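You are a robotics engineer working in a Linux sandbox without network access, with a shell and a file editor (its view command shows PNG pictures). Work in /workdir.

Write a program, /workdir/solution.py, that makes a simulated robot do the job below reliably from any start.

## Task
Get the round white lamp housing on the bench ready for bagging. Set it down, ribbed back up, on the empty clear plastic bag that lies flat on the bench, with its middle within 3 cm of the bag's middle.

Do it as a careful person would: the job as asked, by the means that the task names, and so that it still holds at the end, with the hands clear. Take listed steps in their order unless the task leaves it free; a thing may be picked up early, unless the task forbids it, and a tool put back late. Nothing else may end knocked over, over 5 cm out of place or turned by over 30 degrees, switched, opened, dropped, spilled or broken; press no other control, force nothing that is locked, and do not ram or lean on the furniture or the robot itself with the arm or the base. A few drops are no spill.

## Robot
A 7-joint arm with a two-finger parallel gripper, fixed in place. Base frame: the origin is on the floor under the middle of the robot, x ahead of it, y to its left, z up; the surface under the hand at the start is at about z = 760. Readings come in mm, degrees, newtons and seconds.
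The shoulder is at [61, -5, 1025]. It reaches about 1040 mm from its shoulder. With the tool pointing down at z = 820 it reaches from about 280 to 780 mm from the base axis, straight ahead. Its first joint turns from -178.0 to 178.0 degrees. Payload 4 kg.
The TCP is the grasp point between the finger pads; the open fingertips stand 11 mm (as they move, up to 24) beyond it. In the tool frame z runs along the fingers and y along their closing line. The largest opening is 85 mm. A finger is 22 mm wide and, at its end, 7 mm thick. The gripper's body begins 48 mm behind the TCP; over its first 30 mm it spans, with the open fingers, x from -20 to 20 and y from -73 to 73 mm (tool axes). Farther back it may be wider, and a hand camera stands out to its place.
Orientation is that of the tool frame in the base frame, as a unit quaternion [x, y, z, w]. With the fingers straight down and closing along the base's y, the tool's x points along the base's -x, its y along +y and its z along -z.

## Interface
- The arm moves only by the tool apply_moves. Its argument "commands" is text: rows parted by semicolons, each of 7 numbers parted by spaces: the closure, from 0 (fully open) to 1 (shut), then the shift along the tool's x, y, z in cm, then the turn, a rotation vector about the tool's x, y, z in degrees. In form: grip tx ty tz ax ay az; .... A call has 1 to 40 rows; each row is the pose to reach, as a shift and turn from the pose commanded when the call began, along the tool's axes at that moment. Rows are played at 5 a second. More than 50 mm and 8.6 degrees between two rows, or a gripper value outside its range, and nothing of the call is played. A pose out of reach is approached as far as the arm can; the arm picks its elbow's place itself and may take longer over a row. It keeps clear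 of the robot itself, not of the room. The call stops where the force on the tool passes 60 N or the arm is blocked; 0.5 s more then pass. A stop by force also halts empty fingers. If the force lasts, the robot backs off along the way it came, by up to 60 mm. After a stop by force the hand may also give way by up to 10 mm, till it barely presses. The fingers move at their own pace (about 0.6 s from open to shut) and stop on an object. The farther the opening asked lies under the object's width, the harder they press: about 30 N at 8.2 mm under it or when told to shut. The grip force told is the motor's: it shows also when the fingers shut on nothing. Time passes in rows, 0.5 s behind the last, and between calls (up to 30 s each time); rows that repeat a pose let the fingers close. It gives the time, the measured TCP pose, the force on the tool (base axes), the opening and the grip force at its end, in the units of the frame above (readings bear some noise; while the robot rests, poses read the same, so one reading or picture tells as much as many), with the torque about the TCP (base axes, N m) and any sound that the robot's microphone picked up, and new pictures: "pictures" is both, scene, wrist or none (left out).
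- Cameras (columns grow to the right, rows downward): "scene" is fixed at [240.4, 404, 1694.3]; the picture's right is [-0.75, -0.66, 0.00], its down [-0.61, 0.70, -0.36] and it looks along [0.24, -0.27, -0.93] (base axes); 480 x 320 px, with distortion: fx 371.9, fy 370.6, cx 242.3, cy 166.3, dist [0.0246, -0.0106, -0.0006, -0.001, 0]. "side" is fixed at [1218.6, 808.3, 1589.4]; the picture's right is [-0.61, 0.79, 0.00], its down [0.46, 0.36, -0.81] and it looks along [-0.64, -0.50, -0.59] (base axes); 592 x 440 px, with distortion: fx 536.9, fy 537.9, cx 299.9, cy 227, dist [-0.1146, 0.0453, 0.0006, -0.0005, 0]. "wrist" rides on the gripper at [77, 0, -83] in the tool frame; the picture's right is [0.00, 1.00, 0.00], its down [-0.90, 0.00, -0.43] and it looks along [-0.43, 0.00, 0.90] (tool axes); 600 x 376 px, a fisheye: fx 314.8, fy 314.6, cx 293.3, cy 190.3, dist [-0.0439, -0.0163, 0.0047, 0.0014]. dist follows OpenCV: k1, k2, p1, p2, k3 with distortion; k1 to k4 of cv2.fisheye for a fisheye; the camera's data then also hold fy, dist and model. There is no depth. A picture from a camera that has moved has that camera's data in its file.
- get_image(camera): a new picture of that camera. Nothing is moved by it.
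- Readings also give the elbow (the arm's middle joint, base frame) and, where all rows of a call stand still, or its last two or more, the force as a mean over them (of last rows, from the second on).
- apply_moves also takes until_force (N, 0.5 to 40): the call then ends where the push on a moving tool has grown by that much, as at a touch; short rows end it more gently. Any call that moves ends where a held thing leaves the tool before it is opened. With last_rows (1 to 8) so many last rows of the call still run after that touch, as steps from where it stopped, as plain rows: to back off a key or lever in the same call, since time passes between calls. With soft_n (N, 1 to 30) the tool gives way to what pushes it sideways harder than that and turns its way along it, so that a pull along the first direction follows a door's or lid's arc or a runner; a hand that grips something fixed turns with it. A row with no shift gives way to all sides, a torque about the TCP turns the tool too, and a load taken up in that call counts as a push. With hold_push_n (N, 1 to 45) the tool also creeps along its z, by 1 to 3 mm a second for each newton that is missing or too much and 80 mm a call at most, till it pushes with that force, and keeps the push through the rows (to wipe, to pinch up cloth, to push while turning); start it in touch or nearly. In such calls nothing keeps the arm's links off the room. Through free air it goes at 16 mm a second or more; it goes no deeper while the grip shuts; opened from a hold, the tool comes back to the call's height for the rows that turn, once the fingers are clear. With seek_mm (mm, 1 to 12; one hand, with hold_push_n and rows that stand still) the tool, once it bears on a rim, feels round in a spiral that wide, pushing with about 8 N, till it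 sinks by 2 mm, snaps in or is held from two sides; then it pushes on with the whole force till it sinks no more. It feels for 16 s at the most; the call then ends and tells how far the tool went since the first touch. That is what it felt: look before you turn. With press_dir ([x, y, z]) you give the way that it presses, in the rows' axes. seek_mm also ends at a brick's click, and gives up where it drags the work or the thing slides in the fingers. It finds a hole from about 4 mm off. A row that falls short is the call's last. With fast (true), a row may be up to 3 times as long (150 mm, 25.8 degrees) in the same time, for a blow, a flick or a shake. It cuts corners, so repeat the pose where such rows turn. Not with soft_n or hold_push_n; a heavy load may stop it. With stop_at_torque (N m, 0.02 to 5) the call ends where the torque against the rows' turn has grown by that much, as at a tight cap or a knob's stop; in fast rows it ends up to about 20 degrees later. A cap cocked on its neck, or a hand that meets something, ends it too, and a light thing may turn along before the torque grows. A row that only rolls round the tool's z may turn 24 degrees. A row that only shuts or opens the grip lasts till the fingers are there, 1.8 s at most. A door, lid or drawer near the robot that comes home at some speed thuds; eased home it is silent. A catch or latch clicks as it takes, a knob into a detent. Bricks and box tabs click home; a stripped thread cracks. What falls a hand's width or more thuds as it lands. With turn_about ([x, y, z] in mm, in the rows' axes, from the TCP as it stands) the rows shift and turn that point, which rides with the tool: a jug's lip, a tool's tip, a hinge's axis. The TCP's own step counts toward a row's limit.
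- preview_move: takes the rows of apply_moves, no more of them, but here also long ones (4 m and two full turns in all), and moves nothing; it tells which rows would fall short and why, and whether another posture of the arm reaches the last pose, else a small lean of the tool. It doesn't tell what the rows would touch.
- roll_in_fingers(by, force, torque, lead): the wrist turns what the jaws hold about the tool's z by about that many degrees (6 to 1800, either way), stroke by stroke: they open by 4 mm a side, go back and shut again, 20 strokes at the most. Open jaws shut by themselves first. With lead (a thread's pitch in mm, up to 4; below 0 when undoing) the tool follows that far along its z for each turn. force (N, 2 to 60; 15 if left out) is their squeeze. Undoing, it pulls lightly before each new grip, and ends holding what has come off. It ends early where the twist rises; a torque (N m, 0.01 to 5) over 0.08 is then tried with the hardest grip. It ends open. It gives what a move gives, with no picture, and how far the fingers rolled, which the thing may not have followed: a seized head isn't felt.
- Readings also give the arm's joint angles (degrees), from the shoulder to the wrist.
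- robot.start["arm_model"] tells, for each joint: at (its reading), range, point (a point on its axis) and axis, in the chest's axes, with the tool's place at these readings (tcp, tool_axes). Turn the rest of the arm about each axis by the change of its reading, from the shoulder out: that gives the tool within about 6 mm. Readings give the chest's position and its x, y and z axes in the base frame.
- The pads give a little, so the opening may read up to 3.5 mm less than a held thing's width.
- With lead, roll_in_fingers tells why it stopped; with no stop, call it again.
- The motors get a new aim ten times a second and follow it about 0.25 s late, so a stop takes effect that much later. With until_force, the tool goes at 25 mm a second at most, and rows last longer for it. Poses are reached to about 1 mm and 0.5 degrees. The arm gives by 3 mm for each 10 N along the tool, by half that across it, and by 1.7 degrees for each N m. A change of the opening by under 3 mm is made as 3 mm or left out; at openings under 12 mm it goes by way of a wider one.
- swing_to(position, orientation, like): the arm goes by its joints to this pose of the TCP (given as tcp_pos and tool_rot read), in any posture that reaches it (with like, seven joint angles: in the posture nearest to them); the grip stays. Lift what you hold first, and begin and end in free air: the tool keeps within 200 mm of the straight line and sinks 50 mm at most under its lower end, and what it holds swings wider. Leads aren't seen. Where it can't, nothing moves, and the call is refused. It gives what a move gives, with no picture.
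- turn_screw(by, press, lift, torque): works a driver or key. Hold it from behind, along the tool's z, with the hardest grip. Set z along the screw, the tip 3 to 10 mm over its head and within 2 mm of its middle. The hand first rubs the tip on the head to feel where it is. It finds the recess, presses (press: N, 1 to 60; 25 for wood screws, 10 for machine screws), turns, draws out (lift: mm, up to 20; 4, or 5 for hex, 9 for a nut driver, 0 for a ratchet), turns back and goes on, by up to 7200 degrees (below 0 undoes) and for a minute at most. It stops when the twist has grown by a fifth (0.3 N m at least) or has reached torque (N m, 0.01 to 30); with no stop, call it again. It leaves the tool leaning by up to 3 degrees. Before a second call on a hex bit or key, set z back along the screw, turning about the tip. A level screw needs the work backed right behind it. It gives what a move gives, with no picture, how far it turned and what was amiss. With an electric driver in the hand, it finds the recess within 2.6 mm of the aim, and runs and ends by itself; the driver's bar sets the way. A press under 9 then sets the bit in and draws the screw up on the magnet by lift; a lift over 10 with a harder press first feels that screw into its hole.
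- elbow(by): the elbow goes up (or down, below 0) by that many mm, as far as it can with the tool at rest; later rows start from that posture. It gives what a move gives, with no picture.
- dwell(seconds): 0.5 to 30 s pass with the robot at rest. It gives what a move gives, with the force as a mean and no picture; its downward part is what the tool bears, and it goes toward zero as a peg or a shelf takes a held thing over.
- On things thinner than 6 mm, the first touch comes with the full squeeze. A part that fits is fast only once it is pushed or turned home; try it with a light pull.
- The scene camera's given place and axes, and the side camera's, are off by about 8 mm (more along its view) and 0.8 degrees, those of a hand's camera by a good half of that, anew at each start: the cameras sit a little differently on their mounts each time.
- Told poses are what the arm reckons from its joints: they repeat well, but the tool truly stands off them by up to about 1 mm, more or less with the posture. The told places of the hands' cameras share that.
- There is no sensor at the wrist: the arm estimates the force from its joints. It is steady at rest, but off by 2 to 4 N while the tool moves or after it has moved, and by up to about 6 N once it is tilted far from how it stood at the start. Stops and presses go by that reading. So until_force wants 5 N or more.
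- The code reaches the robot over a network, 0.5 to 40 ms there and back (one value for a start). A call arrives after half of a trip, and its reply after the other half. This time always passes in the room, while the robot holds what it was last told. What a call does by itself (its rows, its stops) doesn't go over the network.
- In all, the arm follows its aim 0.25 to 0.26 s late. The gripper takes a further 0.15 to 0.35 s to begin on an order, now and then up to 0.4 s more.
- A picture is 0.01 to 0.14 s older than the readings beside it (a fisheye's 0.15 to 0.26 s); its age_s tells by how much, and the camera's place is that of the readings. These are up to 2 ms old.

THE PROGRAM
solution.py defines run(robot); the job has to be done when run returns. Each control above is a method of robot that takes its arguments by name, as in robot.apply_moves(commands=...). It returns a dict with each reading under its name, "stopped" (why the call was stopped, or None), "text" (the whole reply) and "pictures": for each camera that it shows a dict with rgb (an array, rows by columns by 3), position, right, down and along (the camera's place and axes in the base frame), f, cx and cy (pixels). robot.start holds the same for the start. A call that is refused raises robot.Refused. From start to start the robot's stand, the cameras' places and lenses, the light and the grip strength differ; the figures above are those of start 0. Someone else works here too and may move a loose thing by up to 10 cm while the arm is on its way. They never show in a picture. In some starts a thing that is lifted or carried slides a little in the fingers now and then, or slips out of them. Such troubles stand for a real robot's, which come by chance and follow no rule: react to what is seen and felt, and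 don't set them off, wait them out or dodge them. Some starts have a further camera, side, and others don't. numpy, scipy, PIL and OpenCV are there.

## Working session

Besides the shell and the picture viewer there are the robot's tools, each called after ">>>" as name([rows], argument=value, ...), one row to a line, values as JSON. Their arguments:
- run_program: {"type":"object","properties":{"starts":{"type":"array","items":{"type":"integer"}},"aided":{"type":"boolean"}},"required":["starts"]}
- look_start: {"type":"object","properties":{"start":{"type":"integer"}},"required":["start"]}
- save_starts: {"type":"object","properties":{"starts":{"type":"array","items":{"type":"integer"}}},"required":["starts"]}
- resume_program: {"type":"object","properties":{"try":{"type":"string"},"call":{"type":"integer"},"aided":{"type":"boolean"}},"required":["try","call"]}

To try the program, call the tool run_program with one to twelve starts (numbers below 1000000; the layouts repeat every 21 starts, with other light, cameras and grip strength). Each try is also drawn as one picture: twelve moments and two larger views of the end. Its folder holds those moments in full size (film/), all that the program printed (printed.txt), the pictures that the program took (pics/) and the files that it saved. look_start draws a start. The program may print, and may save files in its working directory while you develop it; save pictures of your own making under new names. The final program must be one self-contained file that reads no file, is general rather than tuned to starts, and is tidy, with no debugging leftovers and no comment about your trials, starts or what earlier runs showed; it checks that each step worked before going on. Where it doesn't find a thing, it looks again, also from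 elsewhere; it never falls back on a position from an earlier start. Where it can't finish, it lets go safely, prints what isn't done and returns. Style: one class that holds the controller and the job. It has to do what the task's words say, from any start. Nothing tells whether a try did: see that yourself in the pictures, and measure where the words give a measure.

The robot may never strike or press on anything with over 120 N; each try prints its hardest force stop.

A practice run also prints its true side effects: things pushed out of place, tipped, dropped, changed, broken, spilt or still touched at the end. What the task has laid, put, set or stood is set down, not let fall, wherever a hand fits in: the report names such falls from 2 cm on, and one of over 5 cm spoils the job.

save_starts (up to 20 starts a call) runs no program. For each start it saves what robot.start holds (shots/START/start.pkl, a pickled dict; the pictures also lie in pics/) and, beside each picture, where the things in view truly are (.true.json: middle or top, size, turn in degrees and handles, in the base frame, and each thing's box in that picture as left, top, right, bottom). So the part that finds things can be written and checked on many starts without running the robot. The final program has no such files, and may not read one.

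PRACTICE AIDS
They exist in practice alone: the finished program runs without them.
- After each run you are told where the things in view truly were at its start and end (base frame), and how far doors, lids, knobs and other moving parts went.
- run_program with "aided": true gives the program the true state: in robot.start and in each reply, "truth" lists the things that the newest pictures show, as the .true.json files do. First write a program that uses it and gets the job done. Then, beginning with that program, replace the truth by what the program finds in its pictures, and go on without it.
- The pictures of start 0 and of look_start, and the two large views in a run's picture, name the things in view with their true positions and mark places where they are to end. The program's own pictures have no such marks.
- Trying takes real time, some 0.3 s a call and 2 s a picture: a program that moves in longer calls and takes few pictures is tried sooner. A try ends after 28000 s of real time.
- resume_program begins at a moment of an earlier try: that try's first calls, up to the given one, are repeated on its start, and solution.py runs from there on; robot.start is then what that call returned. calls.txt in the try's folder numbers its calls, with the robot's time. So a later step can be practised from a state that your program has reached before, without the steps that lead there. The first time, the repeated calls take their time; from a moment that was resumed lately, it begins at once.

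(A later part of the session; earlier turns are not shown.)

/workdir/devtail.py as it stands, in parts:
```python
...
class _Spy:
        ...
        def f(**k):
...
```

```bash
cd /workdir && cat devtail.py tile.py data.py && ls runs && cat runs/009_start6/log.txt
```

```text
# ---- development logging ----
import pickle as _pk, sys as _sys
_LOG=open('log.txt','w')
def _log(*a): print(*a,file=_LOG,flush=True)
def _fmt(v):
    if isinstance(v,dict): return 'pic'
    if isinstance(v,(tuple,list)): return '('+', '.join(_fmt(x) for x in v)+')'
    if isinstance(v,np.ndarray): return str(np.round(v,1).tolist()) if v.size<8 else 'arr%s'%(v.shape,)
    if isinstance(v,float): return '%.1f'%v
    return str(v)
def _wrapf(n):
    f=globals()[n]
    def g(*a,**k):
        r=f(*a,**k); c=_sys._getframe(1).f_code.co_name
        if c not in ('find_housing','bag_evidence'): _log('      ',n,'->',_fmt(r))
        return r
    globals()[n]=g
for _n in ('find_hole','find_clip_line','find_housing','find_bag','drift'): _wrapf(_n)
class _Spy:
    def __init__(s,r): s.r=r; s.start=r.start; s.Refused=r.Refused; s.n=0; s.truth(r.start)
    def truth(s,l):
        if l.get('truth'): _log('       TRUE',*['%s %s y%s t%s f%s'%(x['name'][:4],x['centre'],x.get('yaw'),x.get('tilt'),x.get('foot_top_z',[0])[0]) if 'yaw' in x else 'bag %s'%np.mean(x['corners'],0)[:2] for x in l['truth'] if 'now' not in x])
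    def __getattr__(s,n):
        def f(**k):
            l=getattr(s.r,n)(**k); s.n+=1
            fr=_sys._getframe(1); names=[]
            while fr and len(names)<5: names.append(fr.f_code.co_name); fr=fr.f_back
            who='<'.join(x for x in names if x not in('play','move','run','<module>','work'))
            if n=='get_image':
                _log(s.n,'PIC',k['camera'],who); s.truth(l)
                _pk.dump(dict(pic=l['pictures'][k['camera']],truth=l.get('truth'),who=who),open('%03d_%s.pkl'%(s.n,k['camera']),'wb'))
            elif 'tcp_pos' in l:
                _log(s.n,n[:5],who,'t',l['clock'],l['tcp_pos'],'F',l['force'],'w',l['gripper_width'],l['finger_force'],'J',np.round(l['joint angles']).astype(int).tolist(),('STOP '+l['stopped'][:90]) if l['stopped'] else '',[x for x in l['text'].split('\n') if 'sound' in x or 'heard' in x] or '')
            return l
        return f
def run(robot):
    j=HousingJob(_Spy(robot))
    if '_pre' in globals(): _pre(j)
    j.run(); _log('shift',j.camera_shift)
import sys,pickle,cv2,numpy as np
# tile.py out cols scale files...
out,cols,sc=sys.argv[1],int(sys.argv[2]),float(sys.argv[3])
ims=[]
for f in sys.argv[4:]:
    im=pickle.load(open(f,'rb'))['pic']['rgb'][:,:,::-1] if f.endswith('pkl') else cv2.imread(f)
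    ims.append(cv2.resize(im,None,fx=sc,fy=sc,interpolation=cv2.INTER_CUBIC if sc>1 else cv2.INTER_AREA))
H=max(i.shape[0] for i in ims);W=max(i.shape[1] for i in ims)
ims=[cv2.copyMakeBorder(i,0,H-i.shape[0],0,W-i.shape[1],0) for i in ims]
while len(ims)%cols: ims.append(np.zeros_like(ims[0]))
cv2.imwrite(out,np.vstack([np.hstack(ims[i:i+cols]) for i in range(0,len(ims),cols)]))
import pickle,json,glob,numpy as np
def starts(rng=range(40)):
    for s in rng:
        d=pickle.load(open(f'shots/{s}/start.pkl','rb'))
        th={}
        for f in glob.glob(f'shots/{s}/pics/*.true.json'):
            for t in json.load(open(f))['things']: th[t['name']]=t
        yield s,d,th
003_start0
004_start0
005_start0
006_start0
007_start0
008_start1
008_start2
008_start3
009_start1
009_start4
009_start5
009_start6
       TRUE down [568.0, 422.0, 781.0] y140.0 t1 f760.0 bag [450.  40.]
       find_housing -> [575.5, 431.5]
       find_housing -> [566.0, 421.7]
       find_housing -> [564.0, 417.0]
       find_bag -> [464.5, 49.6]
       find_bag -> [453.0, 40.8]
       find_bag -> [448.0, 32.0]
1 swing travel<view<calibrate<inspect_housing<locate t 7.3 [523.1, 436.3, 920.0] F [0.2, -0.6, 0.3] w 85.1 0.1 J [53, 44, 9, 67, 6, 60, -55]  
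2 apply travel<view<calibrate t 8.5 [523.9, 436.2, 919.2] F [0.4, -0.4, 0.8] w 85.1 0.2 J [54, 44, 9, 67, 6, 61, -55]  
3 PIC wrist picture<view<calibrate<inspect_housing<locate
       TRUE down [568.0, 422.0, 781.0] y140.0 t1 f760.0 bag [450.  40.]
       find_hole -> [562.4, 419.6]
4 apply travel<view<calibrate t 10.8 [535.8, 397.0, 919.7] F [0.4, -1.3, 0.9] w 85.1 0.0 J [34, 38, -10, 79, 8, 48, -5]  
5 PIC wrist picture<view<calibrate<inspect_housing<locate
       TRUE down [568.0, 422.0, 781.0] y140.0 t1 f760.0 bag [450.  40.]
       find_hole -> [566.7, 415.8]
6 apply travel<view<calibrate t 13.2 [571.3, 379.5, 919.0] F [-1.2, 0.4, 0.8] w 85.1 0.0 J [18, 47, -28, 66, 10, 61, 46]  
7 PIC wrist picture<view<calibrate<inspect_housing<locate
       TRUE down [568.0, 422.0, 781.0] y140.0 t1 f760.0 bag [450.  40.]
       find_hole -> [572.5, 416.0]
8 apply travel<view<inspect_housing t 15.6 [536.0, 398.0, 919.8] F [0.5, -2.3, 0.8] w 85.1 0.1 J [34, 38, -9, 78, 8, 49, -5]  
9 PIC wrist picture<view<inspect_housing<locate
       TRUE down [568.0, 422.0, 781.0] y140.0 t1 f760.0 bag [450.  40.]
       find_housing -> [569.4, 422.7]
       find_clip_line -> 140.0
10 apply travel<view<inspect_bag t 19.5 [413.0, 43.2, 1090.6] F [-0.6, 0.2, 0.4] w 85.1 0.1 J [7, -5, 0, 105, 0, 65, 1]  
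11 PIC wrist picture<view<inspect_bag<locate
       TRUE down [568.0, 422.0, 781.0] y140.0 t1 f760.0 bag [450.  40.]
       find_bag -> [452.7, 41.2]
       find_hole -> None
12 apply travel<pick t 24.5 [519.5, 465.8, 856.8] F [-0.6, 0.1, 1.3] w 85.1 0.0 J [39, 59, -2, 46, -10, 77, -78]  
13 PIC wrist picture<pick
       TRUE down [568.0, 422.0, 781.0] y140.0 t1 f760.0 bag [450.  40.]
       find_hole -> [567.1, 423.4]
       find_clip_line -> 141.0
14 apply pick t 26.1 [503.8, 476.6, 833.8] F [1.9, 0.7, 2.1] w 59.9 0.1 J [41, 59, -2, 51, -11, 72, -78]  
15 apply pick t 29.0 [503.4, 477.3, 795.5] F [0.8, 0.4, 2.5] w 59.9 0.1 J [41, 62, -2, 52, -11, 68, -78]  
16 apply pick t 30.5 [510.6, 470.1, 794.5] F [-0.1, 0.8, 0.8] w 59.9 0.0 J [40, 62, -2, 52, -11, 69, -76]  
17 apply set_opening<pick t 32.0 [511.4, 470.3, 795.4] F [-0.8, 2.1, 0.6] w 35.5 22.2 J [40, 62, -2, 51, -11, 69, -76]  
18 PIC wrist picture<pick
       TRUE down [571.0, 419.0, 781.0] y140.0 t0 f761.0 bag [450.  40.]
       find_hole -> [569.2, 420.9]
19 apply carry t 33.4 [511.1, 470.3, 808.4] F [0.8, 0.8, -1.6] w 35.5 22.0 J [40, 61, -2, 51, -11, 70, -77]  
20 PIC wrist picture<carry
       TRUE down [571.0, 419.0, 793.0] y140.0 t1 f771.0 bag [450.  40.]
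       drift -> 4.8962007
21 apply carry t 35.2 [498.0, 428.5, 810.1] F [0.4, -1.3, -0.6] w 35.5 21.5 J [37, 56, -3, 63, -11, 64, -74]  
22 PIC wrist picture<carry
       TRUE down [558.0, 377.0, 794.0] y140.0 t2 f772.0 bag [450.  40.]
       drift -> 6.0494666
23 apply carry t 37.0 [485.8, 385.1, 808.5] F [0.9, 1.9, -0.6] w 35.5 21.5 J [34, 51, -3, 74, -11, 58, -70]  
24 PIC wrist picture<carry
       TRUE down [545.0, 334.0, 792.0] y140.0 t2 f769.0 bag [450.  40.]
       drift -> 6.3096137
25 apply carry t 38.7 [472.8, 344.1, 809.8] F [-0.2, 0.7, -0.9] w 35.5 22.0 J [31, 47, -3, 82, -11, 55, -67]  
26 PIC wrist picture<carry
       TRUE down [532.0, 293.0, 794.0] y140.0 t2 f772.0 bag [450.  40.]
       drift -> 6.5182085
27 apply carry t 40.5 [459.4, 301.7, 809.3] F [0.5, 0.8, -0.5] w 35.5 21.3 J [27, 44, -4, 90, -12, 51, -63]  
28 PIC wrist picture<carry
       TRUE down [518.0, 250.0, 793.0] y139.0 t2 f770.0 bag [450.  40.]
       drift -> 6.621824
29 apply carry t 42.3 [446.1, 259.5, 808.9] F [0.1, 1.2, -1.6] w 35.5 22.5 J [24, 41, -4, 97, -12, 48, -59]  
30 PIC wrist picture<carry
       TRUE down [506.0, 208.0, 793.0] y140.0 t2 f770.0 bag [450.  40.]
       drift -> 6.914271
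31 apply carry t 44.1 [434.1, 217.6, 809.4] F [1.2, 0.6, -1.2] w 35.5 21.5 J [19, 38, -5, 102, -12, 45, -54]  
32 PIC wrist picture<carry
       TRUE down [493.0, 166.0, 793.0] y139.0 t2 f770.0 bag [450.  40.]
       drift -> 7.0058208
33 apply carry t 45.8 [420.6, 174.8, 809.7] F [0.8, 1.6, -1.7] w 35.5 22.0 J [15, 36, -4, 108, -11, 44, -50]  
34 PIC wrist picture<carry
       TRUE down [480.0, 124.0, 794.0] y140.0 t2 f771.0 bag [450.  40.]
       drift -> 7.168556
35 apply carry t 47.6 [407.5, 132.7, 809.0] F [0.6, 0.8, 0.0] w 35.5 22.3 J [9, 34, -5, 113, -12, 41, -44]  
36 PIC wrist picture<carry
       TRUE down [466.0, 81.0, 793.0] y139.0 t2 f769.0 bag [450.  40.]
       drift -> 7.258954
37 apply carry t 49.4 [396.0, 90.6, 809.1] F [0.9, 1.3, 0.6] w 35.5 22.4 J [4, 33, -4, 116, -11, 40, -39]  
38 PIC wrist picture<carry
       TRUE down [455.0, 39.0, 793.0] y139.0 t2 f770.0 bag [450.  40.]
       drift -> 7.439017
39 apply let_go t 51.6 [396.1, 90.2, 793.7] F [0.1, 0.3, 1.3] w 35.5 22.0 J [4, 35, -4, 117, -11, 37, -39] STOP stopped in row 8: the force on the tool changed by as much as was asked; the commanded pos 
40 apply set_opening<let_go t 53.5 [395.9, 90.2, 793.8] F [-0.1, 0.0, 1.4] w 59.9 0.0 J [4, 35, -4, 117, -11, 38, -39]  
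41 apply let_go t 55.6 [392.1, 93.7, 854.8] F [-0.2, -1.6, 1.1] w 59.9 0.1 J [5, 27, -4, 114, -10, 48, -41]  
42 apply travel<view<inspect_housing t 58.1 [404.0, 34.3, 919.9] F [-0.4, -0.8, 0.5] w 85.1 0.1 J [-2, 6, -8, 129, 2, 29, -1]  
43 PIC wrist picture<view<inspect_housing<locate
       TRUE down [455.0, 39.0, 780.0] y140.0 t0 f760.0 bag [450.  40.]
       find_housing -> [456.2, 39.3]
       find_clip_line -> 140.0
44 apply travel<view<inspect_bag t 60.2 [401.6, 35.4, 1089.4] F [-0.7, -1.3, 0.2] w 85.1 0.0 J [-3, -6, -8, 106, -2, 65, 3]  
45 PIC wrist picture<view<inspect_bag<locate
       TRUE down [455.0, 39.0, 780.0] y140.0 t0 f760.0 bag [450.  40.]
       find_bag -> [452.8, 39.2]
       find_hole -> [456.9, 38.9]
shift [ 6.26461999 -3.82146306  1.68789881]
```

>>> run_program(starts=[7,8,9,10,11,12,13,14,15,16,17,18], aided=true)

```text
start 7: the program ran to its end; ended at 133 s after 95 calls; force stops 0; side effects: none; picture: runs/010_start7/film.png
truly, at the start (base frame, mm): downlight housing middle [618.0, 422.0, 781.0], turned 140.0 degrees; polybag middle [500.0, 44.0, 760.0]; spring clip middle [558.0, 473.0, 785.0], turned to -0.0 degrees (shut 0.0, open 145.0)
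truly, at the end (base frame, mm): downlight housing middle [501.0, 41.0, 780.0], turned 148.0 degrees; polybag middle [500.0, 43.0, 760.0]; spring clip middle [434.0, 82.0, 783.0], turned to -0.0 degrees (shut 0.0, open 145.0); spring clip middle [569.0, -1.0, 783.0], turned to -0.0 degrees (shut 0.0, open 145.0)
truly, parts that move: spring clip turns from 0 (shut) to 145 (open) degrees: -0 at the start, -0 to -0 on the way, -0 at the end; spring clip turns from 0 (shut) to 145 (open) degrees: -0 at the start, -0 to -0 on the way, -0 at the end; spring clip turns from 0 (shut) to 145 (open) degrees: -0 at the start, -0 to -0 on the way, -0 at the end; spring clip turns from 0 (shut) to 145 (open) degrees: -0 at the start, -0 to -0 on the way, -0 at the end; spring clip turns from 0 (shut) to 145 (open) degrees: -0 at the start, -0 to -0 on the way, -0 at the end; spring clip turns from 0 (shut) to 145 (open) degrees: -0 at the start, -0 to -0 on the way, -0 at the end; spring clip turns from 0 (shut) to 145 (open) degrees: -0 at the start, -0 to -0 on the way, -0 at the end; spring clip turns from 0 (shut) to 145 (open) degrees: -0 at the start, -0 to -0 on the way, -0 at the end
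The housing has shifted in the fingers; setting it down for a new grip.
The housing has shifted in the fingers; setting it down for a new grip.
The housing has shifted in the fingers; setting it down for a new grip.
The housing has shifted in the fingers; setting it down for a new grip.
Done: the housing lies on the bag, 1 mm from its middle.

start 8: the program ran to its end; ended at 131 s after 93 calls; force stops 0; side effects: none; picture: runs/010_start8/film.png
truly, at the start (base frame, mm): downlight housing middle [618.0, 372.0, 781.0], turned 140.0 degrees; polybag middle [500.0, -6.0, 760.0]
truly, at the end (base frame, mm): downlight housing middle [499.0, -13.0, 780.0], turned 143.0 degrees; polybag middle [500.0, -7.0, 760.0]; spring clip middle [436.0, 34.0, 783.0], turned to -0.0 degrees (shut 0.0, open 145.0); spring clip middle [563.0, -60.0, 783.0], turned to -0.0 degrees (shut 0.0, open 145.0)
truly, parts that move: spring clip turns from 0 (shut) to 145 (open) degrees: -0 at the start, -0 to -0 on the way, -0 at the end; spring clip turns from 0 (shut) to 145 (open) degrees: -0 at the start, -0 to -0 on the way, -0 at the end; spring clip turns from 0 (shut) to 145 (open) degrees: -0 at the start, -0 to -0 on the way, -0 at the end; spring clip turns from 0 (shut) to 145 (open) degrees: -0 at the start, -0 to -0 on the way, -0 at the end; spring clip turns from 0 (shut) to 145 (open) degrees: -0 at the start, -0 to -0 on the way, -0 at the end; spring clip turns from 0 (shut) to 145 (open) degrees: -0 at the start, -0 to -0 on the way, -0 at the end; spring clip turns from 0 (shut) to 145 (open) degrees: -0 at the start, -0 to -0 on the way, -0 at the end; spring clip turns from 0 (shut) to 145 (open) degrees: -0 at the start, -0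 to -0 on the way, -0 at the end
The housing has shifted in the fingers; setting it down for a new grip.
The housing has shifted in the fingers; setting it down for a new grip.
The housing has shifted in the fingers; setting it down for a new grip.
Done: the housing lies on the bag, 3 mm from its middle.

start 9: the program ran to its end; ended at 63 s after 45 calls; force stops 0; side effects: none; picture: runs/010_start9/film.png
truly, at the start (base frame, mm): downlight housing middle [618.0, 422.0, 781.0], turned 140.0 degrees; polybag middle [500.0, 44.0, 760.0]; spring clip middle [558.0, 473.0, 785.0], turned to -0.0 degrees (shut 0.0, open 145.0)
truly, at the end (base frame, mm): downlight housing middle [505.0, 44.0, 780.0], turned 140.0 degrees; polybag middle [500.0, 44.0, 760.0]; spring clip middle [444.0, 95.0, 783.0], turned to -0.0 degrees (shut 0.0, open 145.0); spring clip middle [565.0, -6.0, 783.0], turned to -0.0 degrees (shut 0.0, open 145.0)
truly, parts that move: spring clip turns from 0 (shut) to 145 (open) degrees: -0 at the start, -0 to -0 on the way, -0 at the end; spring clip turns from 0 (shut) to 145 (open) degrees: -0 at the start, -0 to -0 on the way, -0 at the end; spring clip turns from 0 (shut) to 145 (open) degrees: -0 at the start, -0 to -0 on the way, -0 at the end; spring clip turns from 0 (shut) to 145 (open) degrees: -0 at the start, -0 to -0 on the way, -0 at the end; spring clip turns from 0 (shut) to 145 (open) degrees: -0 at the start, -0 to -0 on the way, -0 at the end; spring clip turns from 0 (shut) to 145 (open) degrees: -0 at the start, -0 to -0 on the way, -0 at the end; spring clip turns from 0 (shut) to 145 (open) degrees: -0 at the start, -0 to -0 on the way, -0 at the end; spring clip turns from 0 (shut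) to 145 (open) degrees: -0 at the start, -0 to -0 on the way, -0 at the end
Done: the housing lies on the bag, 5 mm from its middle.

start 10: the program ran to its end; ended at 115 s after 79 calls; force stops 0; side effects: none; picture: runs/010_start10/film.png
truly, at the start (base frame, mm): downlight housing middle [618.0, 372.0, 781.0], turned 140.0 degrees; polybag middle [500.0, -6.0, 760.0]; spring clip middle [558.0, 423.0, 785.0], turned to -0.0 degrees (shut 0.0, open 145.0); spring clip middle [679.0, 321.0, 783.0], turned to -0.0 degrees (shut 0.0, open 145.0)
truly, at the end (base frame, mm): downlight housing middle [499.0, -10.0, 780.0], turned 150.0 degrees; polybag middle [500.0, -6.0, 760.0]; spring clip middle [430.0, 29.0, 783.0], turned to -0.0 degrees (shut 0.0, open 145.0); spring clip middle [568.0, -50.0, 783.0], turned to -0.0 degrees (shut 0.0, open 145.0)
truly, parts that move: spring clip turns from 0 (shut) to 145 (open) degrees: -0 at the start, -0 to -0 on the way, -0 at the end; spring clip turns from 0 (shut) to 145 (open) degrees: -0 at the start, -0 to -0 on the way, -0 at the end; spring clip turns from 0 (shut) to 145 (open) degrees: -0 at the start, -0 to -0 on the way, -0 at the end; spring clip turns from 0 (shut) to 145 (open) degrees: -0 at the start, -0 to -0 on the way, -0 at the end; spring clip turns from 0 (shut) to 145 (open) degrees: -0 at the start, -0 to -0 on the way, -0 at the end; spring clip turns from 0 (shut) to 145 (open) degrees: -0 at the start, -0 to -0 on the way, -0 at the end; spring clip turns from 0 (shut) to 145 (open) degrees: -0 at the start, -0 to -0 on the way, -0 at the end; spring clip turns from 0 (shut) to 145 (open) degrees: -0 at the start, -0 to -0 on the way, -0 at the end
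The housing has shifted in the fingers; setting it down for a new grip.
The housing has shifted in the fingers; setting it down for a new grip.
Done: the housing lies on the bag, 1 mm from its middle.

start 11: the program ran to its end; ended at 63 s after 45 calls; force stops 0; side effects: none; picture: runs/010_start11/film.png
truly, at the start (base frame, mm): downlight housing middle [618.0, 422.0, 781.0], turned 140.0 degrees; polybag middle [500.0, 44.0, 760.0]; spring clip middle [558.0, 473.0, 785.0], turned to -0.0 degrees (shut 0.0, open 145.0); spring clip middle [679.0, 371.0, 783.0], turned to -0.0 degrees (shut 0.0, open 145.0)
truly, at the end (base frame, mm): downlight housing middle [503.0, 33.0, 780.0], turned 139.0 degrees; polybag middle [500.0, 44.0, 760.0]; spring clip middle [443.0, 84.0, 783.0], turned to -0.0 degrees (shut 0.0, open 145.0); spring clip middle [563.0, -19.0, 783.0], turned to -0.0 degrees (shut 0.0, open 145.0)
truly, parts that move: spring clip turns from 0 (shut) to 145 (open) degrees: -0 at the start, -0 to -0 on the way, -0 at the end; spring clip turns from 0 (shut) to 145 (open) degrees: -0 at the start, -0 to -0 on the way, -0 at the end; spring clip turns from 0 (shut) to 145 (open) degrees: -0 at the start, -0 to -0 on the way, -0 at the end; spring clip turns from 0 (shut) to 145 (open) degrees: -0 at the start, -0 to -0 on the way, -0 at the end; spring clip turns from 0 (shut) to 145 (open) degrees: -0 at the start, -0 to -0 on the way, -0 at the end; spring clip turns from 0 (shut) to 145 (open) degrees: -0 at the start, -0 to -0 on the way, -0 at the end; spring clip turns from 0 (shut) to 145 (open) degrees: -0 at the start, -0 to -0 on the way, -0 at the end; spring clip turns from 0 (shut) to 145 (open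) degrees: -0 at the start, -0 to -0 on the way, -0 at the end
Done: the housing lies on the bag, 6 mm from its middle.

start 12: the program ran to its end; ended at 59 s after 45 calls; force stops 0; side effects: none; picture: runs/010_start12/film.png
truly, at the start (base frame, mm): downlight housing middle [618.0, 372.0, 781.0], turned 140.0 degrees; polybag middle [500.0, -6.0, 760.0]
truly, at the end (base frame, mm): downlight housing middle [505.0, -14.0, 780.0], turned 140.0 degrees; polybag middle [500.0, -6.0, 760.0]; spring clip middle [444.0, 36.0, 783.0], turned to -0.0 degrees (shut 0.0, open 145.0); spring clip middle [566.0, -65.0, 783.0], turned to -0.0 degrees (shut 0.0, open 145.0)
truly, parts that move: spring clip turns from 0 (shut) to 145 (open) degrees: -0 at the start, -0 to -0 on the way, -0 at the end; spring clip turns from 0 (shut) to 145 (open) degrees: -0 at the start, -0 to -0 on the way, -0 at the end; spring clip turns from 0 (shut) to 145 (open) degrees: -0 at the start, -0 to -0 on the way, -0 at the end; spring clip turns from 0 (shut) to 145 (open) degrees: -0 at the start, -0 to -0 on the way, -0 at the end; spring clip turns from 0 (shut) to 145 (open) degrees: -0 at the start, -0 to -0 on the way, -0 at the end; spring clip turns from 0 (shut) to 145 (open) degrees: -0 at the start, -0 to -0 on the way, -0 at the end; spring clip turns from 0 (shut) to 145 (open) degrees: -0 at the start, -0 to -0 on the way, -0 at the end; spring clip turns from 0 (shut) to 145 (open) degrees: -0 at the start, -0 to -0 on the way, -0 at the end
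Done: the housing lies on the bag, 6 mm from its middle.

start 13: the program ran to its end; ended at 64 s after 45 calls; force stops 0; side effects: none; picture: runs/010_start13/film.png
truly, at the start (base frame, mm): downlight housing middle [618.0, 422.0, 781.0], turned 140.0 degrees; polybag middle [500.0, 44.0, 760.0]; spring clip middle [558.0, 473.0, 785.0], turned to -0.0 degrees (shut 0.0, open 145.0); spring clip middle [679.0, 371.0, 783.0], turned to -0.0 degrees (shut 0.0, open 145.0)
truly, at the end (base frame, mm): downlight housing middle [498.0, 39.0, 780.0], turned 140.0 degrees; polybag middle [500.0, 44.0, 760.0]; spring clip middle [437.0, 90.0, 783.0], turned to -0.0 degrees (shut 0.0, open 145.0); spring clip middle [558.0, -12.0, 783.0], turned to -0.0 degrees (shut 0.0, open 145.0)
truly, parts that move: spring clip turns from 0 (shut) to 145 (open) degrees: -0 at the start, -0 to -0 on the way, -0 at the end; spring clip turns from 0 (shut) to 145 (open) degrees: -0 at the start, -0 to -0 on the way, -0 at the end; spring clip turns from 0 (shut) to 145 (open) degrees: -0 at the start, -0 to -0 on the way, -0 at the end; spring clip turns from 0 (shut) to 145 (open) degrees: -0 at the start, -0 to -0 on the way, -0 at the end; spring clip turns from 0 (shut) to 145 (open) degrees: -0 at the start, -0 to -0 on the way, -0 at the end; spring clip turns from 0 (shut) to 145 (open) degrees: -0 at the start, -0 to -0 on the way, -0 at the end; spring clip turns from 0 (shut) to 145 (open) degrees: -0 at the start, -0 to -0 on the way, -0 at the end; spring clip turns from 0 (shut) to 145 (open) degrees: -0 at the start, -0 to -0 on the way, -0 at the end
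Done: the housing lies on the bag, 2 mm from its middle.

start 14: the program ran to its end; ended at 186 s after 119 calls; force stops 0; side effects: none; picture: runs/010_start14/film.png
truly, at the start (base frame, mm): downlight housing middle [618.0, 372.0, 781.0], turned 140.0 degrees; polybag middle [500.0, -6.0, 760.0]; spring clip middle [679.0, 321.0, 783.0], turned to -0.0 degrees (shut 0.0, open 145.0); spring clip middle [558.0, 423.0, 785.0], turned to -0.0 degrees (shut 0.0, open 145.0)
truly, at the end (base frame, mm): downlight housing middle [501.0, -8.0, 780.0], turned 148.0 degrees; polybag middle [500.0, -7.0, 760.0]; spring clip middle [434.0, 34.0, 783.0], turned to -0.0 degrees (shut 0.0, open 145.0); spring clip middle [568.0, -50.0, 783.0], turned to -0.0 degrees (shut 0.0, open 145.0)
truly, parts that move: spring clip turns from 0 (shut) to 145 (open) degrees: -0 at the start, -0 to -0 on the way, -0 at the end; spring clip turns from 0 (shut) to 145 (open) degrees: -0 at the start, -0 to -0 on the way, -0 at the end; spring clip turns from 0 (shut) to 145 (open) degrees: -0 at the start, -0 to -0 on the way, -0 at the end; spring clip turns from 0 (shut) to 145 (open) degrees: -0 at the start, -0 to -0 on the way, -0 at the end; spring clip turns from 0 (shut) to 145 (open) degrees: -0 at the start, -0 to -0 on the way, -0 at the end; spring clip turns from 0 (shut) to 145 (open) degrees: -0 at the start, -0 to -0 on the way, -0 at the end; spring clip turns from 0 (shut) to 145 (open) degrees: -0 at the start, -0 to -0 on the way, -0 at the end; spring clip turns from 0 (shut) to 145 (open) degrees: -0 at the start, -0 to -0 on the way, -0 at the end
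The housing has shifted in the fingers; setting it down for a new grip.
The housing has shifted in the fingers; setting it down for a new grip.
Done: the housing lies on the bag, 1 mm from its middle.

start 15: the program ran to its end; ended at 60 s after 45 calls; force stops 0; side effects: none; picture: runs/010_start15/film.png
truly, at the start (base frame, mm): downlight housing middle [618.0, 422.0, 781.0], turned 140.0 degrees; polybag middle [500.0, 44.0, 760.0]
truly, at the end (base frame, mm): downlight housing middle [500.0, 41.0, 780.0], turned 139.0 degrees; polybag middle [500.0, 44.0, 760.0]; spring clip middle [440.0, 93.0, 783.0], turned to -0.0 degrees (shut 0.0, open 145.0); spring clip middle [560.0, -11.0, 783.0], turned to -0.0 degrees (shut 0.0, open 145.0)
truly, parts that move: spring clip turns from 0 (shut) to 145 (open) degrees: -0 at the start, -0 to -0 on the way, -0 at the end; spring clip turns from 0 (shut) to 145 (open) degrees: -0 at the start, -0 to -0 on the way, -0 at the end; spring clip turns from 0 (shut) to 145 (open) degrees: -0 at the start, -0 to -0 on the way, -0 at the end; spring clip turns from 0 (shut) to 145 (open) degrees: -0 at the start, -0 to -0 on the way, -0 at the end; spring clip turns from 0 (shut) to 145 (open) degrees: -0 at the start, -0 to -0 on the way, -0 at the end; spring clip turns from 0 (shut) to 145 (open) degrees: -0 at the start, -0 to -0 on the way, -0 at the end; spring clip turns from 0 (shut) to 145 (open) degrees: -0 at the start, -0 to -0 on the way, -0 at the end; spring clip turns from 0 (shut) to 145 (open) degrees: -0 at the start, -0 to -0 on the way, -0 at the end
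Done: the housing lies on the bag, 0 mm from its middle.

start 16: the program ran to its end; ended at 111 s after 79 calls; force stops 0; side effects: none; picture: runs/010_start16/film.png
truly, at the start (base frame, mm): downlight housing middle [618.0, 372.0, 781.0], turned 140.0 degrees; polybag middle [500.0, -6.0, 760.0]; spring clip middle [679.0, 321.0, 783.0], turned to -0.0 degrees (shut 0.0, open 145.0)
truly, at the end (base frame, mm): downlight housing middle [504.0, -11.0, 780.0], turned 143.0 degrees; polybag middle [500.0, -6.0, 760.0]; spring clip middle [440.0, 37.0, 783.0], turned to -0.0 degrees (shut 0.0, open 145.0); spring clip middle [567.0, -58.0, 783.0], turned to -0.0 degrees (shut 0.0, open 145.0)
truly, parts that move: spring clip turns from 0 (shut) to 145 (open) degrees: -0 at the start, -0 to -0 on the way, -0 at the end; spring clip turns from 0 (shut) to 145 (open) degrees: -0 at the start, -0 to -0 on the way, -0 at the end; spring clip turns from 0 (shut) to 145 (open) degrees: -0 at the start, -0 to -0 on the way, -0 at the end; spring clip turns from 0 (shut) to 145 (open) degrees: -0 at the start, -0 to -0 on the way, -0 at the end; spring clip turns from 0 (shut) to 145 (open) degrees: -0 at the start, -0 to -0 on the way, -0 at the end; spring clip turns from 0 (shut) to 145 (open) degrees: -0 at the start, -0 to -0 on the way, -0 at the end; spring clip turns from 0 (shut) to 145 (open) degrees: -0 at the start, -0 to -0 on the way, -0 at the end; spring clip turns from 0 (shut) to 145 (open) degrees: -0 at the start, -0 to -0 on the way, -0 at the end
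The housing has shifted in the fingers; setting it down for a new grip.
The housing has shifted in the fingers; setting it down for a new grip.
Done: the housing lies on the bag, 5 mm from its middle.

start 17: the program ran to its end; ended at 92 s after 63 calls; force stops 0; side effects: none; picture: runs/010_start17/film.png
truly, at the start (base frame, mm): downlight housing middle [618.0, 422.0, 781.0], turned 140.0 degrees; polybag middle [500.0, 44.0, 760.0]; spring clip middle [558.0, 473.0, 785.0], turned to -0.0 degrees (shut 0.0, open 145.0)
truly, at the end (base frame, mm): downlight housing middle [504.0, 40.0, 780.0], turned 144.0 degrees; polybag middle [500.0, 44.0, 760.0]; spring clip middle [439.0, 86.0, 783.0], turned to -0.0 degrees (shut 0.0, open 145.0); spring clip middle [568.0, -7.0, 783.0], turned to -0.0 degrees (shut 0.0, open 145.0)
truly, parts that move: spring clip turns from 0 (shut) to 145 (open) degrees: -0 at the start, -0 to -0 on the way, -0 at the end; spring clip turns from 0 (shut) to 145 (open) degrees: -0 at the start, -0 to -0 on the way, -0 at the end; spring clip turns from 0 (shut) to 145 (open) degrees: -0 at the start, -0 to -0 on the way, -0 at the end; spring clip turns from 0 (shut) to 145 (open) degrees: -0 at the start, -0 to -0 on the way, -0 at the end; spring clip turns from 0 (shut) to 145 (open) degrees: -0 at the start, -0 to -0 on the way, -0 at the end; spring clip turns from 0 (shut) to 145 (open) degrees: -0 at the start, -0 to -0 on the way, -0 at the end; spring clip turns from 0 (shut) to 145 (open) degrees: -0 at the start, -0 to -0 on the way, -0 at the end; spring clip turns from 0 (shut) to 145 (open) degrees: -0 at the start, -0 to -0 on the way, -0 at the end
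The housing has shifted in the fingers; setting it down for a new grip.
Done: the housing lies on the bag, 3 mm from its middle.

start 18: the program ran to its end; ended at 64 s after 45 calls; force stops 0; side effects: none; picture: runs/010_start18/film.png
truly, at the start (base frame, mm): downlight housing middle [618.0, 372.0, 781.0], turned 140.0 degrees; polybag middle [500.0, -6.0, 760.0]
truly, at the end (base frame, mm): downlight housing middle [501.0, -8.0, 780.0], turned 140.0 degrees; polybag middle [500.0, -6.0, 760.0]; spring clip middle [441.0, 43.0, 783.0], turned to -0.0 degrees (shut 0.0, open 145.0); spring clip middle [562.0, -59.0, 783.0], turned to -0.0 degrees (shut 0.0, open 145.0)
truly, parts that move: spring clip turns from 0 (shut) to 145 (open) degrees: -0 at the start, -0 to -0 on the way, -0 at the end; spring clip turns from 0 (shut) to 145 (open) degrees: -0 at the start, -0 to -0 on the way, -0 at the end; spring clip turns from 0 (shut) to 145 (open) degrees: -0 at the start, -0 to -0 on the way, -0 at the end; spring clip turns from 0 (shut) to 145 (open) degrees: -0 at the start, -0 to -0 on the way, -0 at the end; spring clip turns from 0 (shut) to 145 (open) degrees: -0 at the start, -0 to -0 on the way, -0 at the end; spring clip turns from 0 (shut) to 145 (open) degrees: -0 at the start, -0 to -0 on the way, -0 at the end; spring clip turns from 0 (shut) to 145 (open) degrees: -0 at the start, -0 to -0 on the way, -0 at the end; spring clip turns from 0 (shut) to 145 (open) degrees: -0 at the start, -0 to -0 on the way, -0 at the end
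Done: the housing lies on the bag, 3 mm from its middle.
```

```bash
cd /workdir && cat > brief.py <<'EOF'
import sys,re
for d in sys.argv[1:]:
    print('==',d)
    last=''
    out=[]
    for l in open(d+'/log.txt'):
        if 'PIC' in l: last=l.split()[0]+' '+l.split()[3].replace('picture<','')[:22]
        m=re.search(r'TRUE down \[(.*?)\] y(\S+) t(\S+) f(\S+)(?: bag (\[.*?\]))?',l)
        if m: out.append('%s %s y%s t%s f%s %s'%(last,m[1].replace('.0','').replace(' ',''),m[2][:-2],m[3],m[4][:-2],(m[5] or '').replace('.','')))
        if 'drift' in l and out: out[-1]+=' D%.0f'%float(l.split()[-1])
        if 'set_opening<pick' in l: out.append('   grip '+re.search(r' w (\S+ \S+)',l)[1])
    prev=None
    for o in out:
        key=' '.join(o.split()[2:])
        if 'carry' in o or key!=prev: print(o)
        prev=key
EOF
python brief.py runs/010_start7 runs/010_start14
```

```text
== runs/010_start7
 618,422,781 y140 t1 f760 [500  40]
3 view<calibrate<inspect 618,422,781 y140 t1 f760 [500  40]
   grip 35.6 41.2
18 pick 621,420,781 y140 t0 f760 [500  40]
20 carry 621,420,794 y140 t0 f774 [500  40] D0
22 carry 608,378,796 y140 t1 f774 [500  40] D0
24 carry 593,339,781 y141 t0 f761 [500  40] D13
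29 view<inspect_housing<l 593,339,781 y141 t0 f761 [500  40]
   grip 36.1 40.7
38 pick 595,337,781 y141 t0 f761 [500  40]
40 carry 595,337,795 y141 t0 f774 [500  40] D0
42 carry 582,294,795 y141 t0 f775 [500  40] D0
44 carry 569,253,795 y141 t0 f775 [500  40] D0
46 carry 557,214,781 y145 t0 f760 [500  40] D25
51 view<inspect_housing<l 557,214,781 y145 t0 f760 [500  40]
   grip 35.6 40.5
60 pick 559,212,781 y145 t0 f761 [50025  40  ]
62 carry 559,212,795 y145 t1 f773 [50025  40  ] D0
64 carry 548,178,795 y145 t0 f775 [50025  40  ] D0
66 carry 539,147,781 y148 t0 f760 [50025  3975] D27
71 view<inspect_housing<l 539,147,781 y148 t0 f760 [50025  3975]
   grip 35.6 40.5
80 pick 540,145,781 y148 t0 f760 [50025  395 ]
82 carry 540,145,795 y148 t0 f774 [50025  395 ] D0
84 carry 528,110,795 y148 t0 f774 [50025  395 ] D0
86 carry 515,75,795 y148 t1 f774 [50025  395 ] D0
88 carry 502,41,781 y148 t0 f760 [5005  395] D19
93 view<inspect_housing<l 501,41,780 y148 t0 f760 [5005   3975]
== runs/010_start14
 618,372,781 y140 t1 f760 [500 -10]
3 view<calibrate<inspect 618,372,781 y140 t1 f760 [500 -10]
   grip 35.9 25.6
58 pick 621,368,781 y140 t0 f761 [500 -10]
60 carry 621,368,794 y140 t0 f774 [500 -10] D0
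62 carry 608,327,795 y140 t0 f775 [500 -10] D0
64 carry 594,284,795 y139 t0 f775 [500 -10] D1
66 carry 582,243,796 y139 t0 f776 [500 -10] D1
68 carry 568,202,794 y139 t0 f774 [500 -10] D1
70 carry 555,160,795 y140 t0 f774 [500 -10] D1
72 carry 544,124,781 y144 t0 f760 [49975 -10  ] D31
77 view<inspect_housing<l 544,124,781 y143 t0 f760 [500 -10]
   grip 35.9 25.5
86 pick 547,120,781 y143 t0 f760 [500   -1025]
88 carry 546,120,794 y143 t0 f773 [500   -1025] D0
90 carry 537,95,781 y148 t0 f760 [500   -1025] D30
95 view<inspect_housing<l 537,94,781 y148 t0 f760 [500   -1025]
   grip 35.9 25.1
104 pick 539,91,781 y148 t0 f760 [500   -1025]
106 carry 539,90,795 y148 t0 f774 [500  -105] D0
108 carry 526,58,795 y148 t0 f774 [500  -105] D0
110 carry 513,26,795 y149 t0 f775 [500  -105] D0
112 carry 500,-7,794 y148 t0 f773 [500  -105] D0
117 view<inspect_housing<l 501,-8,780 y148 t0 f760 [500  -105]
```

```bash
cd /workdir && for s in 7 8 9 10 11 12 13 14 15 16 17 18; do echo "s$s: $(grep TRUE runs/010_start$s/log.txt | head -8 | sed 's/TRUE//; s/  */ /g' | uniq | tr '\n' '|' | cut -c1-260)"; done
```

```text
s7:  down [618.0, 422.0, 781.0] y140.0 t1 f760.0 bag [500. 40.]| down [621.0, 420.0, 781.0] y140.0 t0 f760.0 bag [500. 40.]|
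s8:  down [618.0, 372.0, 781.0] y140.0 t1 f760.0 bag [500. -10.]| down [625.0, 367.0, 781.0] y139.0 t1 f760.0 bag [500. -10.]|
s9:  down [618.0, 422.0, 781.0] y140.0 t1 f760.0 bag [500. 40.]| down [620.0, 420.0, 781.0] y140.0 t0 f761.0 bag [500. 40.]|
s10:  down [618.0, 372.0, 781.0] y140.0 t1 f760.0 bag [500. -10.]| down [621.0, 370.0, 781.0] y141.0 t0 f761.0 bag [500. -10.]|
s11:  down [618.0, 422.0, 781.0] y140.0 t1 f760.0 bag [500. 40.]| down [622.0, 420.0, 781.0] y140.0 t0 f761.0 bag [500. 40.]|
s12:  down [618.0, 372.0, 781.0] y140.0 t1 f760.0 bag [500. -10.]| down [620.0, 372.0, 781.0] y140.0 t1 f760.0 bag [500. -10.]|
s13:  down [618.0, 422.0, 781.0] y140.0 t1 f760.0 bag [500. 40.]| down [621.0, 421.0, 781.0] y140.0 t0 f761.0 bag [500. 40.]|
s14:  down [618.0, 372.0, 781.0] y140.0 t1 f760.0 bag [500. -10.]|
s15:  down [618.0, 422.0, 781.0] y140.0 t1 f760.0 bag [500. 40.]| down [623.0, 419.0, 781.0] y139.0 t0 f761.0 bag [500. 40.]|
s16:  down [618.0, 372.0, 781.0] y140.0 t1 f760.0 bag [500. -10.]| down [620.0, 371.0, 781.0] y140.0 t1 f760.0 bag [500. -10.]|
s17:  down [618.0, 422.0, 781.0] y140.0 t1 f760.0 bag [500. 40.]| down [622.0, 421.0, 781.0] y140.0 t1 f760.0 bag [500. 40.]|
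s18:  down [618.0, 372.0, 781.0] y140.0 t1 f760.0 bag [500. -10.]| down [622.0, 368.0, 781.0] y140.0 t0 f761.0 bag [500. -10.]|
```

```bash
cd /workdir && grep -v TRUE runs/010_start14/log.txt | head -90 | cut -c1-130
```

```text
       find_housing -> [644.4, 381.9]
       find_housing -> [623.8, 379.0]
       find_housing -> [616.5, 374.5]
       find_bag -> [528.0, 0.0]
       find_bag -> [500.8, -12.0]
       find_bag -> [500.3, -4.0]
1 swing travel<view<calibrate<inspect_housing<locate t 12.1 [592.6, 392.1, 919.9] F [1.3, -0.9, 0.3] w 85.3 0.1 J [52, 48, 22, 60,
2 apply travel<view<calibrate t 13.2 [591.3, 391.7, 919.1] F [0.9, -0.4, -1.2] w 85.3 0.0 J [52, 48, 22, 61, -6, 64, -47]  
3 PIC wrist picture<view<calibrate<inspect_housing<locate
       find_hole -> [612.7, 369.5]
4 apply travel<view<calibrate t 15.6 [600.5, 352.8, 920.1] F [1.2, 0.1, -0.3] w 85.3 0.0 J [36, 41, 6, 72, -5, 52, 3]  
5 PIC wrist picture<view<calibrate<inspect_housing<locate
       find_hole -> [614.8, 367.4]
6 apply travel<view<calibrate t 18.0 [634.5, 330.2, 919.2] F [0.4, 1.3, -0.4] w 85.3 0.0 J [19, 48, -12, 59, -3, 64, 53]  
7 PIC wrist picture<view<calibrate<inspect_housing<locate
       find_hole -> [618.6, 367.1]
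8 apply travel<view<inspect_housing t 20.4 [599.8, 352.0, 919.4] F [0.0, 0.5, 0.4] w 85.3 0.0 J [35, 41, 5, 72, -4, 52, 3]  
9 PIC wrist picture<view<inspect_housing<locate
       find_housing -> [616.8, 371.2]
10 apply travel<view<inspect_housing t 21.7 [572.9, 341.4, 919.8] F [0.9, -0.4, -0.6] w 85.3 0.1 J [36, 37, 4, 80, -4, 48, 3]  
11 PIC wrist picture<view<inspect_housing<locate
       find_housing -> [618.1, 371.7]
       find_clip_line -> 139.0
12 apply travel<view<inspect_bag t 25.4 [474.0, -0.7, 1088.7] F [1.2, -0.4, 0.0] w 85.3 0.0 J [16, 3, 18, 98, -2, 64, 3]  
13 PIC wrist picture<view<inspect_bag<locate
       find_bag -> [498.2, -7.0]
14 apply travel<view<inspect_bag t 27.0 [445.7, -7.0, 1089.5] F [1.0, -0.4, -1.0] w 85.3 0.1 J [16, -1, 17, 101, 0, 64, 1]  
15 PIC wrist picture<view<inspect_bag<locate
       find_bag -> [500.2, -7.0]
       find_hole -> None
16 apply travel<pick t 31.8 [566.5, 415.5, 855.7] F [2.1, -0.3, 0.6] w 85.3 0.1 J [38, 60, 12, 44, -22, 81, -68]  
17 PIC wrist picture<pick
       find_hole -> [617.4, 370.2]
       find_clip_line -> None
18 apply travel<view<inspect_housing t 35.2 [574.1, 341.7, 919.2] F [1.3, 0.0, 0.1] w 85.3 0.1 J [34, 37, 1, 79, -1, 48, 1]  
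19 PIC wrist picture<view<inspect_housing<locate
       find_housing -> [617.4, 371.4]
       find_clip_line -> 139.0
20 apply travel<view<inspect_bag t 39.1 [447.2, -7.3, 1088.8] F [0.9, -0.7, 0.0] w 85.3 0.0 J [11, -1, 12, 101, 0, 64, 2]  
21 PIC wrist picture<view<inspect_bag<locate
       find_bag -> [500.2, -7.0]
       find_hole -> None
22 apply travel<pick t 44.2 [568.8, 414.4, 855.8] F [2.0, 0.5, -0.8] w 85.3 0.0 J [37, 60, 9, 44, -20, 80, -69]  
23 PIC wrist picture<pick
       find_hole -> [617.3, 369.8]
       find_clip_line -> None
24 apply travel<view<inspect_housing t 47.6 [573.7, 341.3, 919.9] F [1.2, 0.3, 0.7] w 85.3 0.1 J [32, 37, -2, 79, 2, 48, -1]  
25 PIC wrist picture<view<inspect_housing<locate
       find_housing -> [617.8, 371.6]
       find_clip_line -> 139.0
26 apply travel<view<inspect_bag t 51.5 [448.2, -7.1, 1090.1] F [-0.2, 0.1, -2.0] w 85.3 0.0 J [7, 0, 9, 100, 0, 65, 2]  
27 PIC wrist picture<view<inspect_bag<locate
       find_bag -> [500.2, -7.0]
       find_hole -> None
28 apply travel<pick t 56.4 [569.6, 414.0, 854.1] F [1.9, -0.7, 1.3] w 85.3 0.0 J [36, 60, 6, 44, -17, 80, -70]  
29 PIC wrist picture<pick
       find_hole -> [617.3, 370.3]
       find_clip_line -> None
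30 apply travel<view<inspect_housing t 59.8 [574.2, 341.6, 919.9] F [1.0, 0.2, 0.3] w 85.3 0.1 J [30, 38, -5, 79, 4, 49, -3]  
31 PIC wrist picture<view<inspect_housing<locate
       find_housing -> [617.5, 371.7]
       find_clip_line -> 139.0
32 apply travel<view<inspect_bag t 63.7 [445.7, -5.8, 1090.4] F [1.3, -0.5, -0.9] w 85.3 0.0 J [5, -1, 6, 101, 0, 65, 0]  
33 PIC wrist picture<view<inspect_bag<locate
       find_bag -> [500.2, -7.0]
       find_hole -> None
34 apply travel<pick t 68.5 [567.1, 415.4, 855.2] F [1.5, 0.8, 0.0] w 85.3 0.1 J [34, 60, 2, 44, -13, 79, -72]  
35 PIC wrist picture<pick
       find_hole -> [617.4, 370.3]
       find_clip_line -> None
36 apply travel<view<inspect_housing t 71.9 [573.2, 341.3, 919.4] F [0.7, -0.3, -0.7] w 85.3 0.0 J [28, 38, -10, 79, 8, 48, -6]  
37 PIC wrist picture<view<inspect_housing<locate
       find_housing -> [617.6, 371.5]
       find_clip_line -> 139.0
38 apply travel<view<inspect_bag t 75.8 [449.5, -7.1, 1091.2] F [0.1, 0.2, -0.6] w 85.3 0.0 J [-1, 0, 1, 100, 0, 65, 2]  
39 PIC wrist picture<view<inspect_bag<locate
       find_bag -> [500.2, -7.0]
       find_hole -> None
40 apply travel<pick t 80.6 [564.8, 414.7, 852.5] F [1.8, 0.2, 0.5] w 85.3 0.0 J [33, 60, -2, 44, -10, 79, -72]  
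41 PIC wrist picture<pick
       find_hole -> [617.6, 370.3]
       find_clip_line -> None
42 apply travel<view<inspect_housing t 84.0 [573.7, 341.5, 919.5] F [1.7, -0.6, -0.1] w 85.3 0.2 J [26, 38, -13, 79, 11, 49, -8]  
43 PIC wrist picture<view<inspect_housing<locate
       find_housing -> [617.6, 371.6]
       find_clip_line -> 139.0
44 apply travel<view<inspect_bag t 87.9 [447.8, -6.5, 1090.8] F [2.9, 0.0, -1.0] w 85.3 0.1 J [-4, 0, -3, 100, 0, 65, 1]  
45 PIC wrist picture<view<inspect_bag<locate
       find_bag -> [500.2, -7.0]
       find_hole -> None
```

```bash
cd /workdir && python tile.py v1.png 2 1.2 runs/010_start14/017_wrist.pkl runs/010_start14/053_wrist.pkl runs/010_start7/013_wrist.pkl runs/010_start14/011_wrist.pkl
```

```text
(no output)
```

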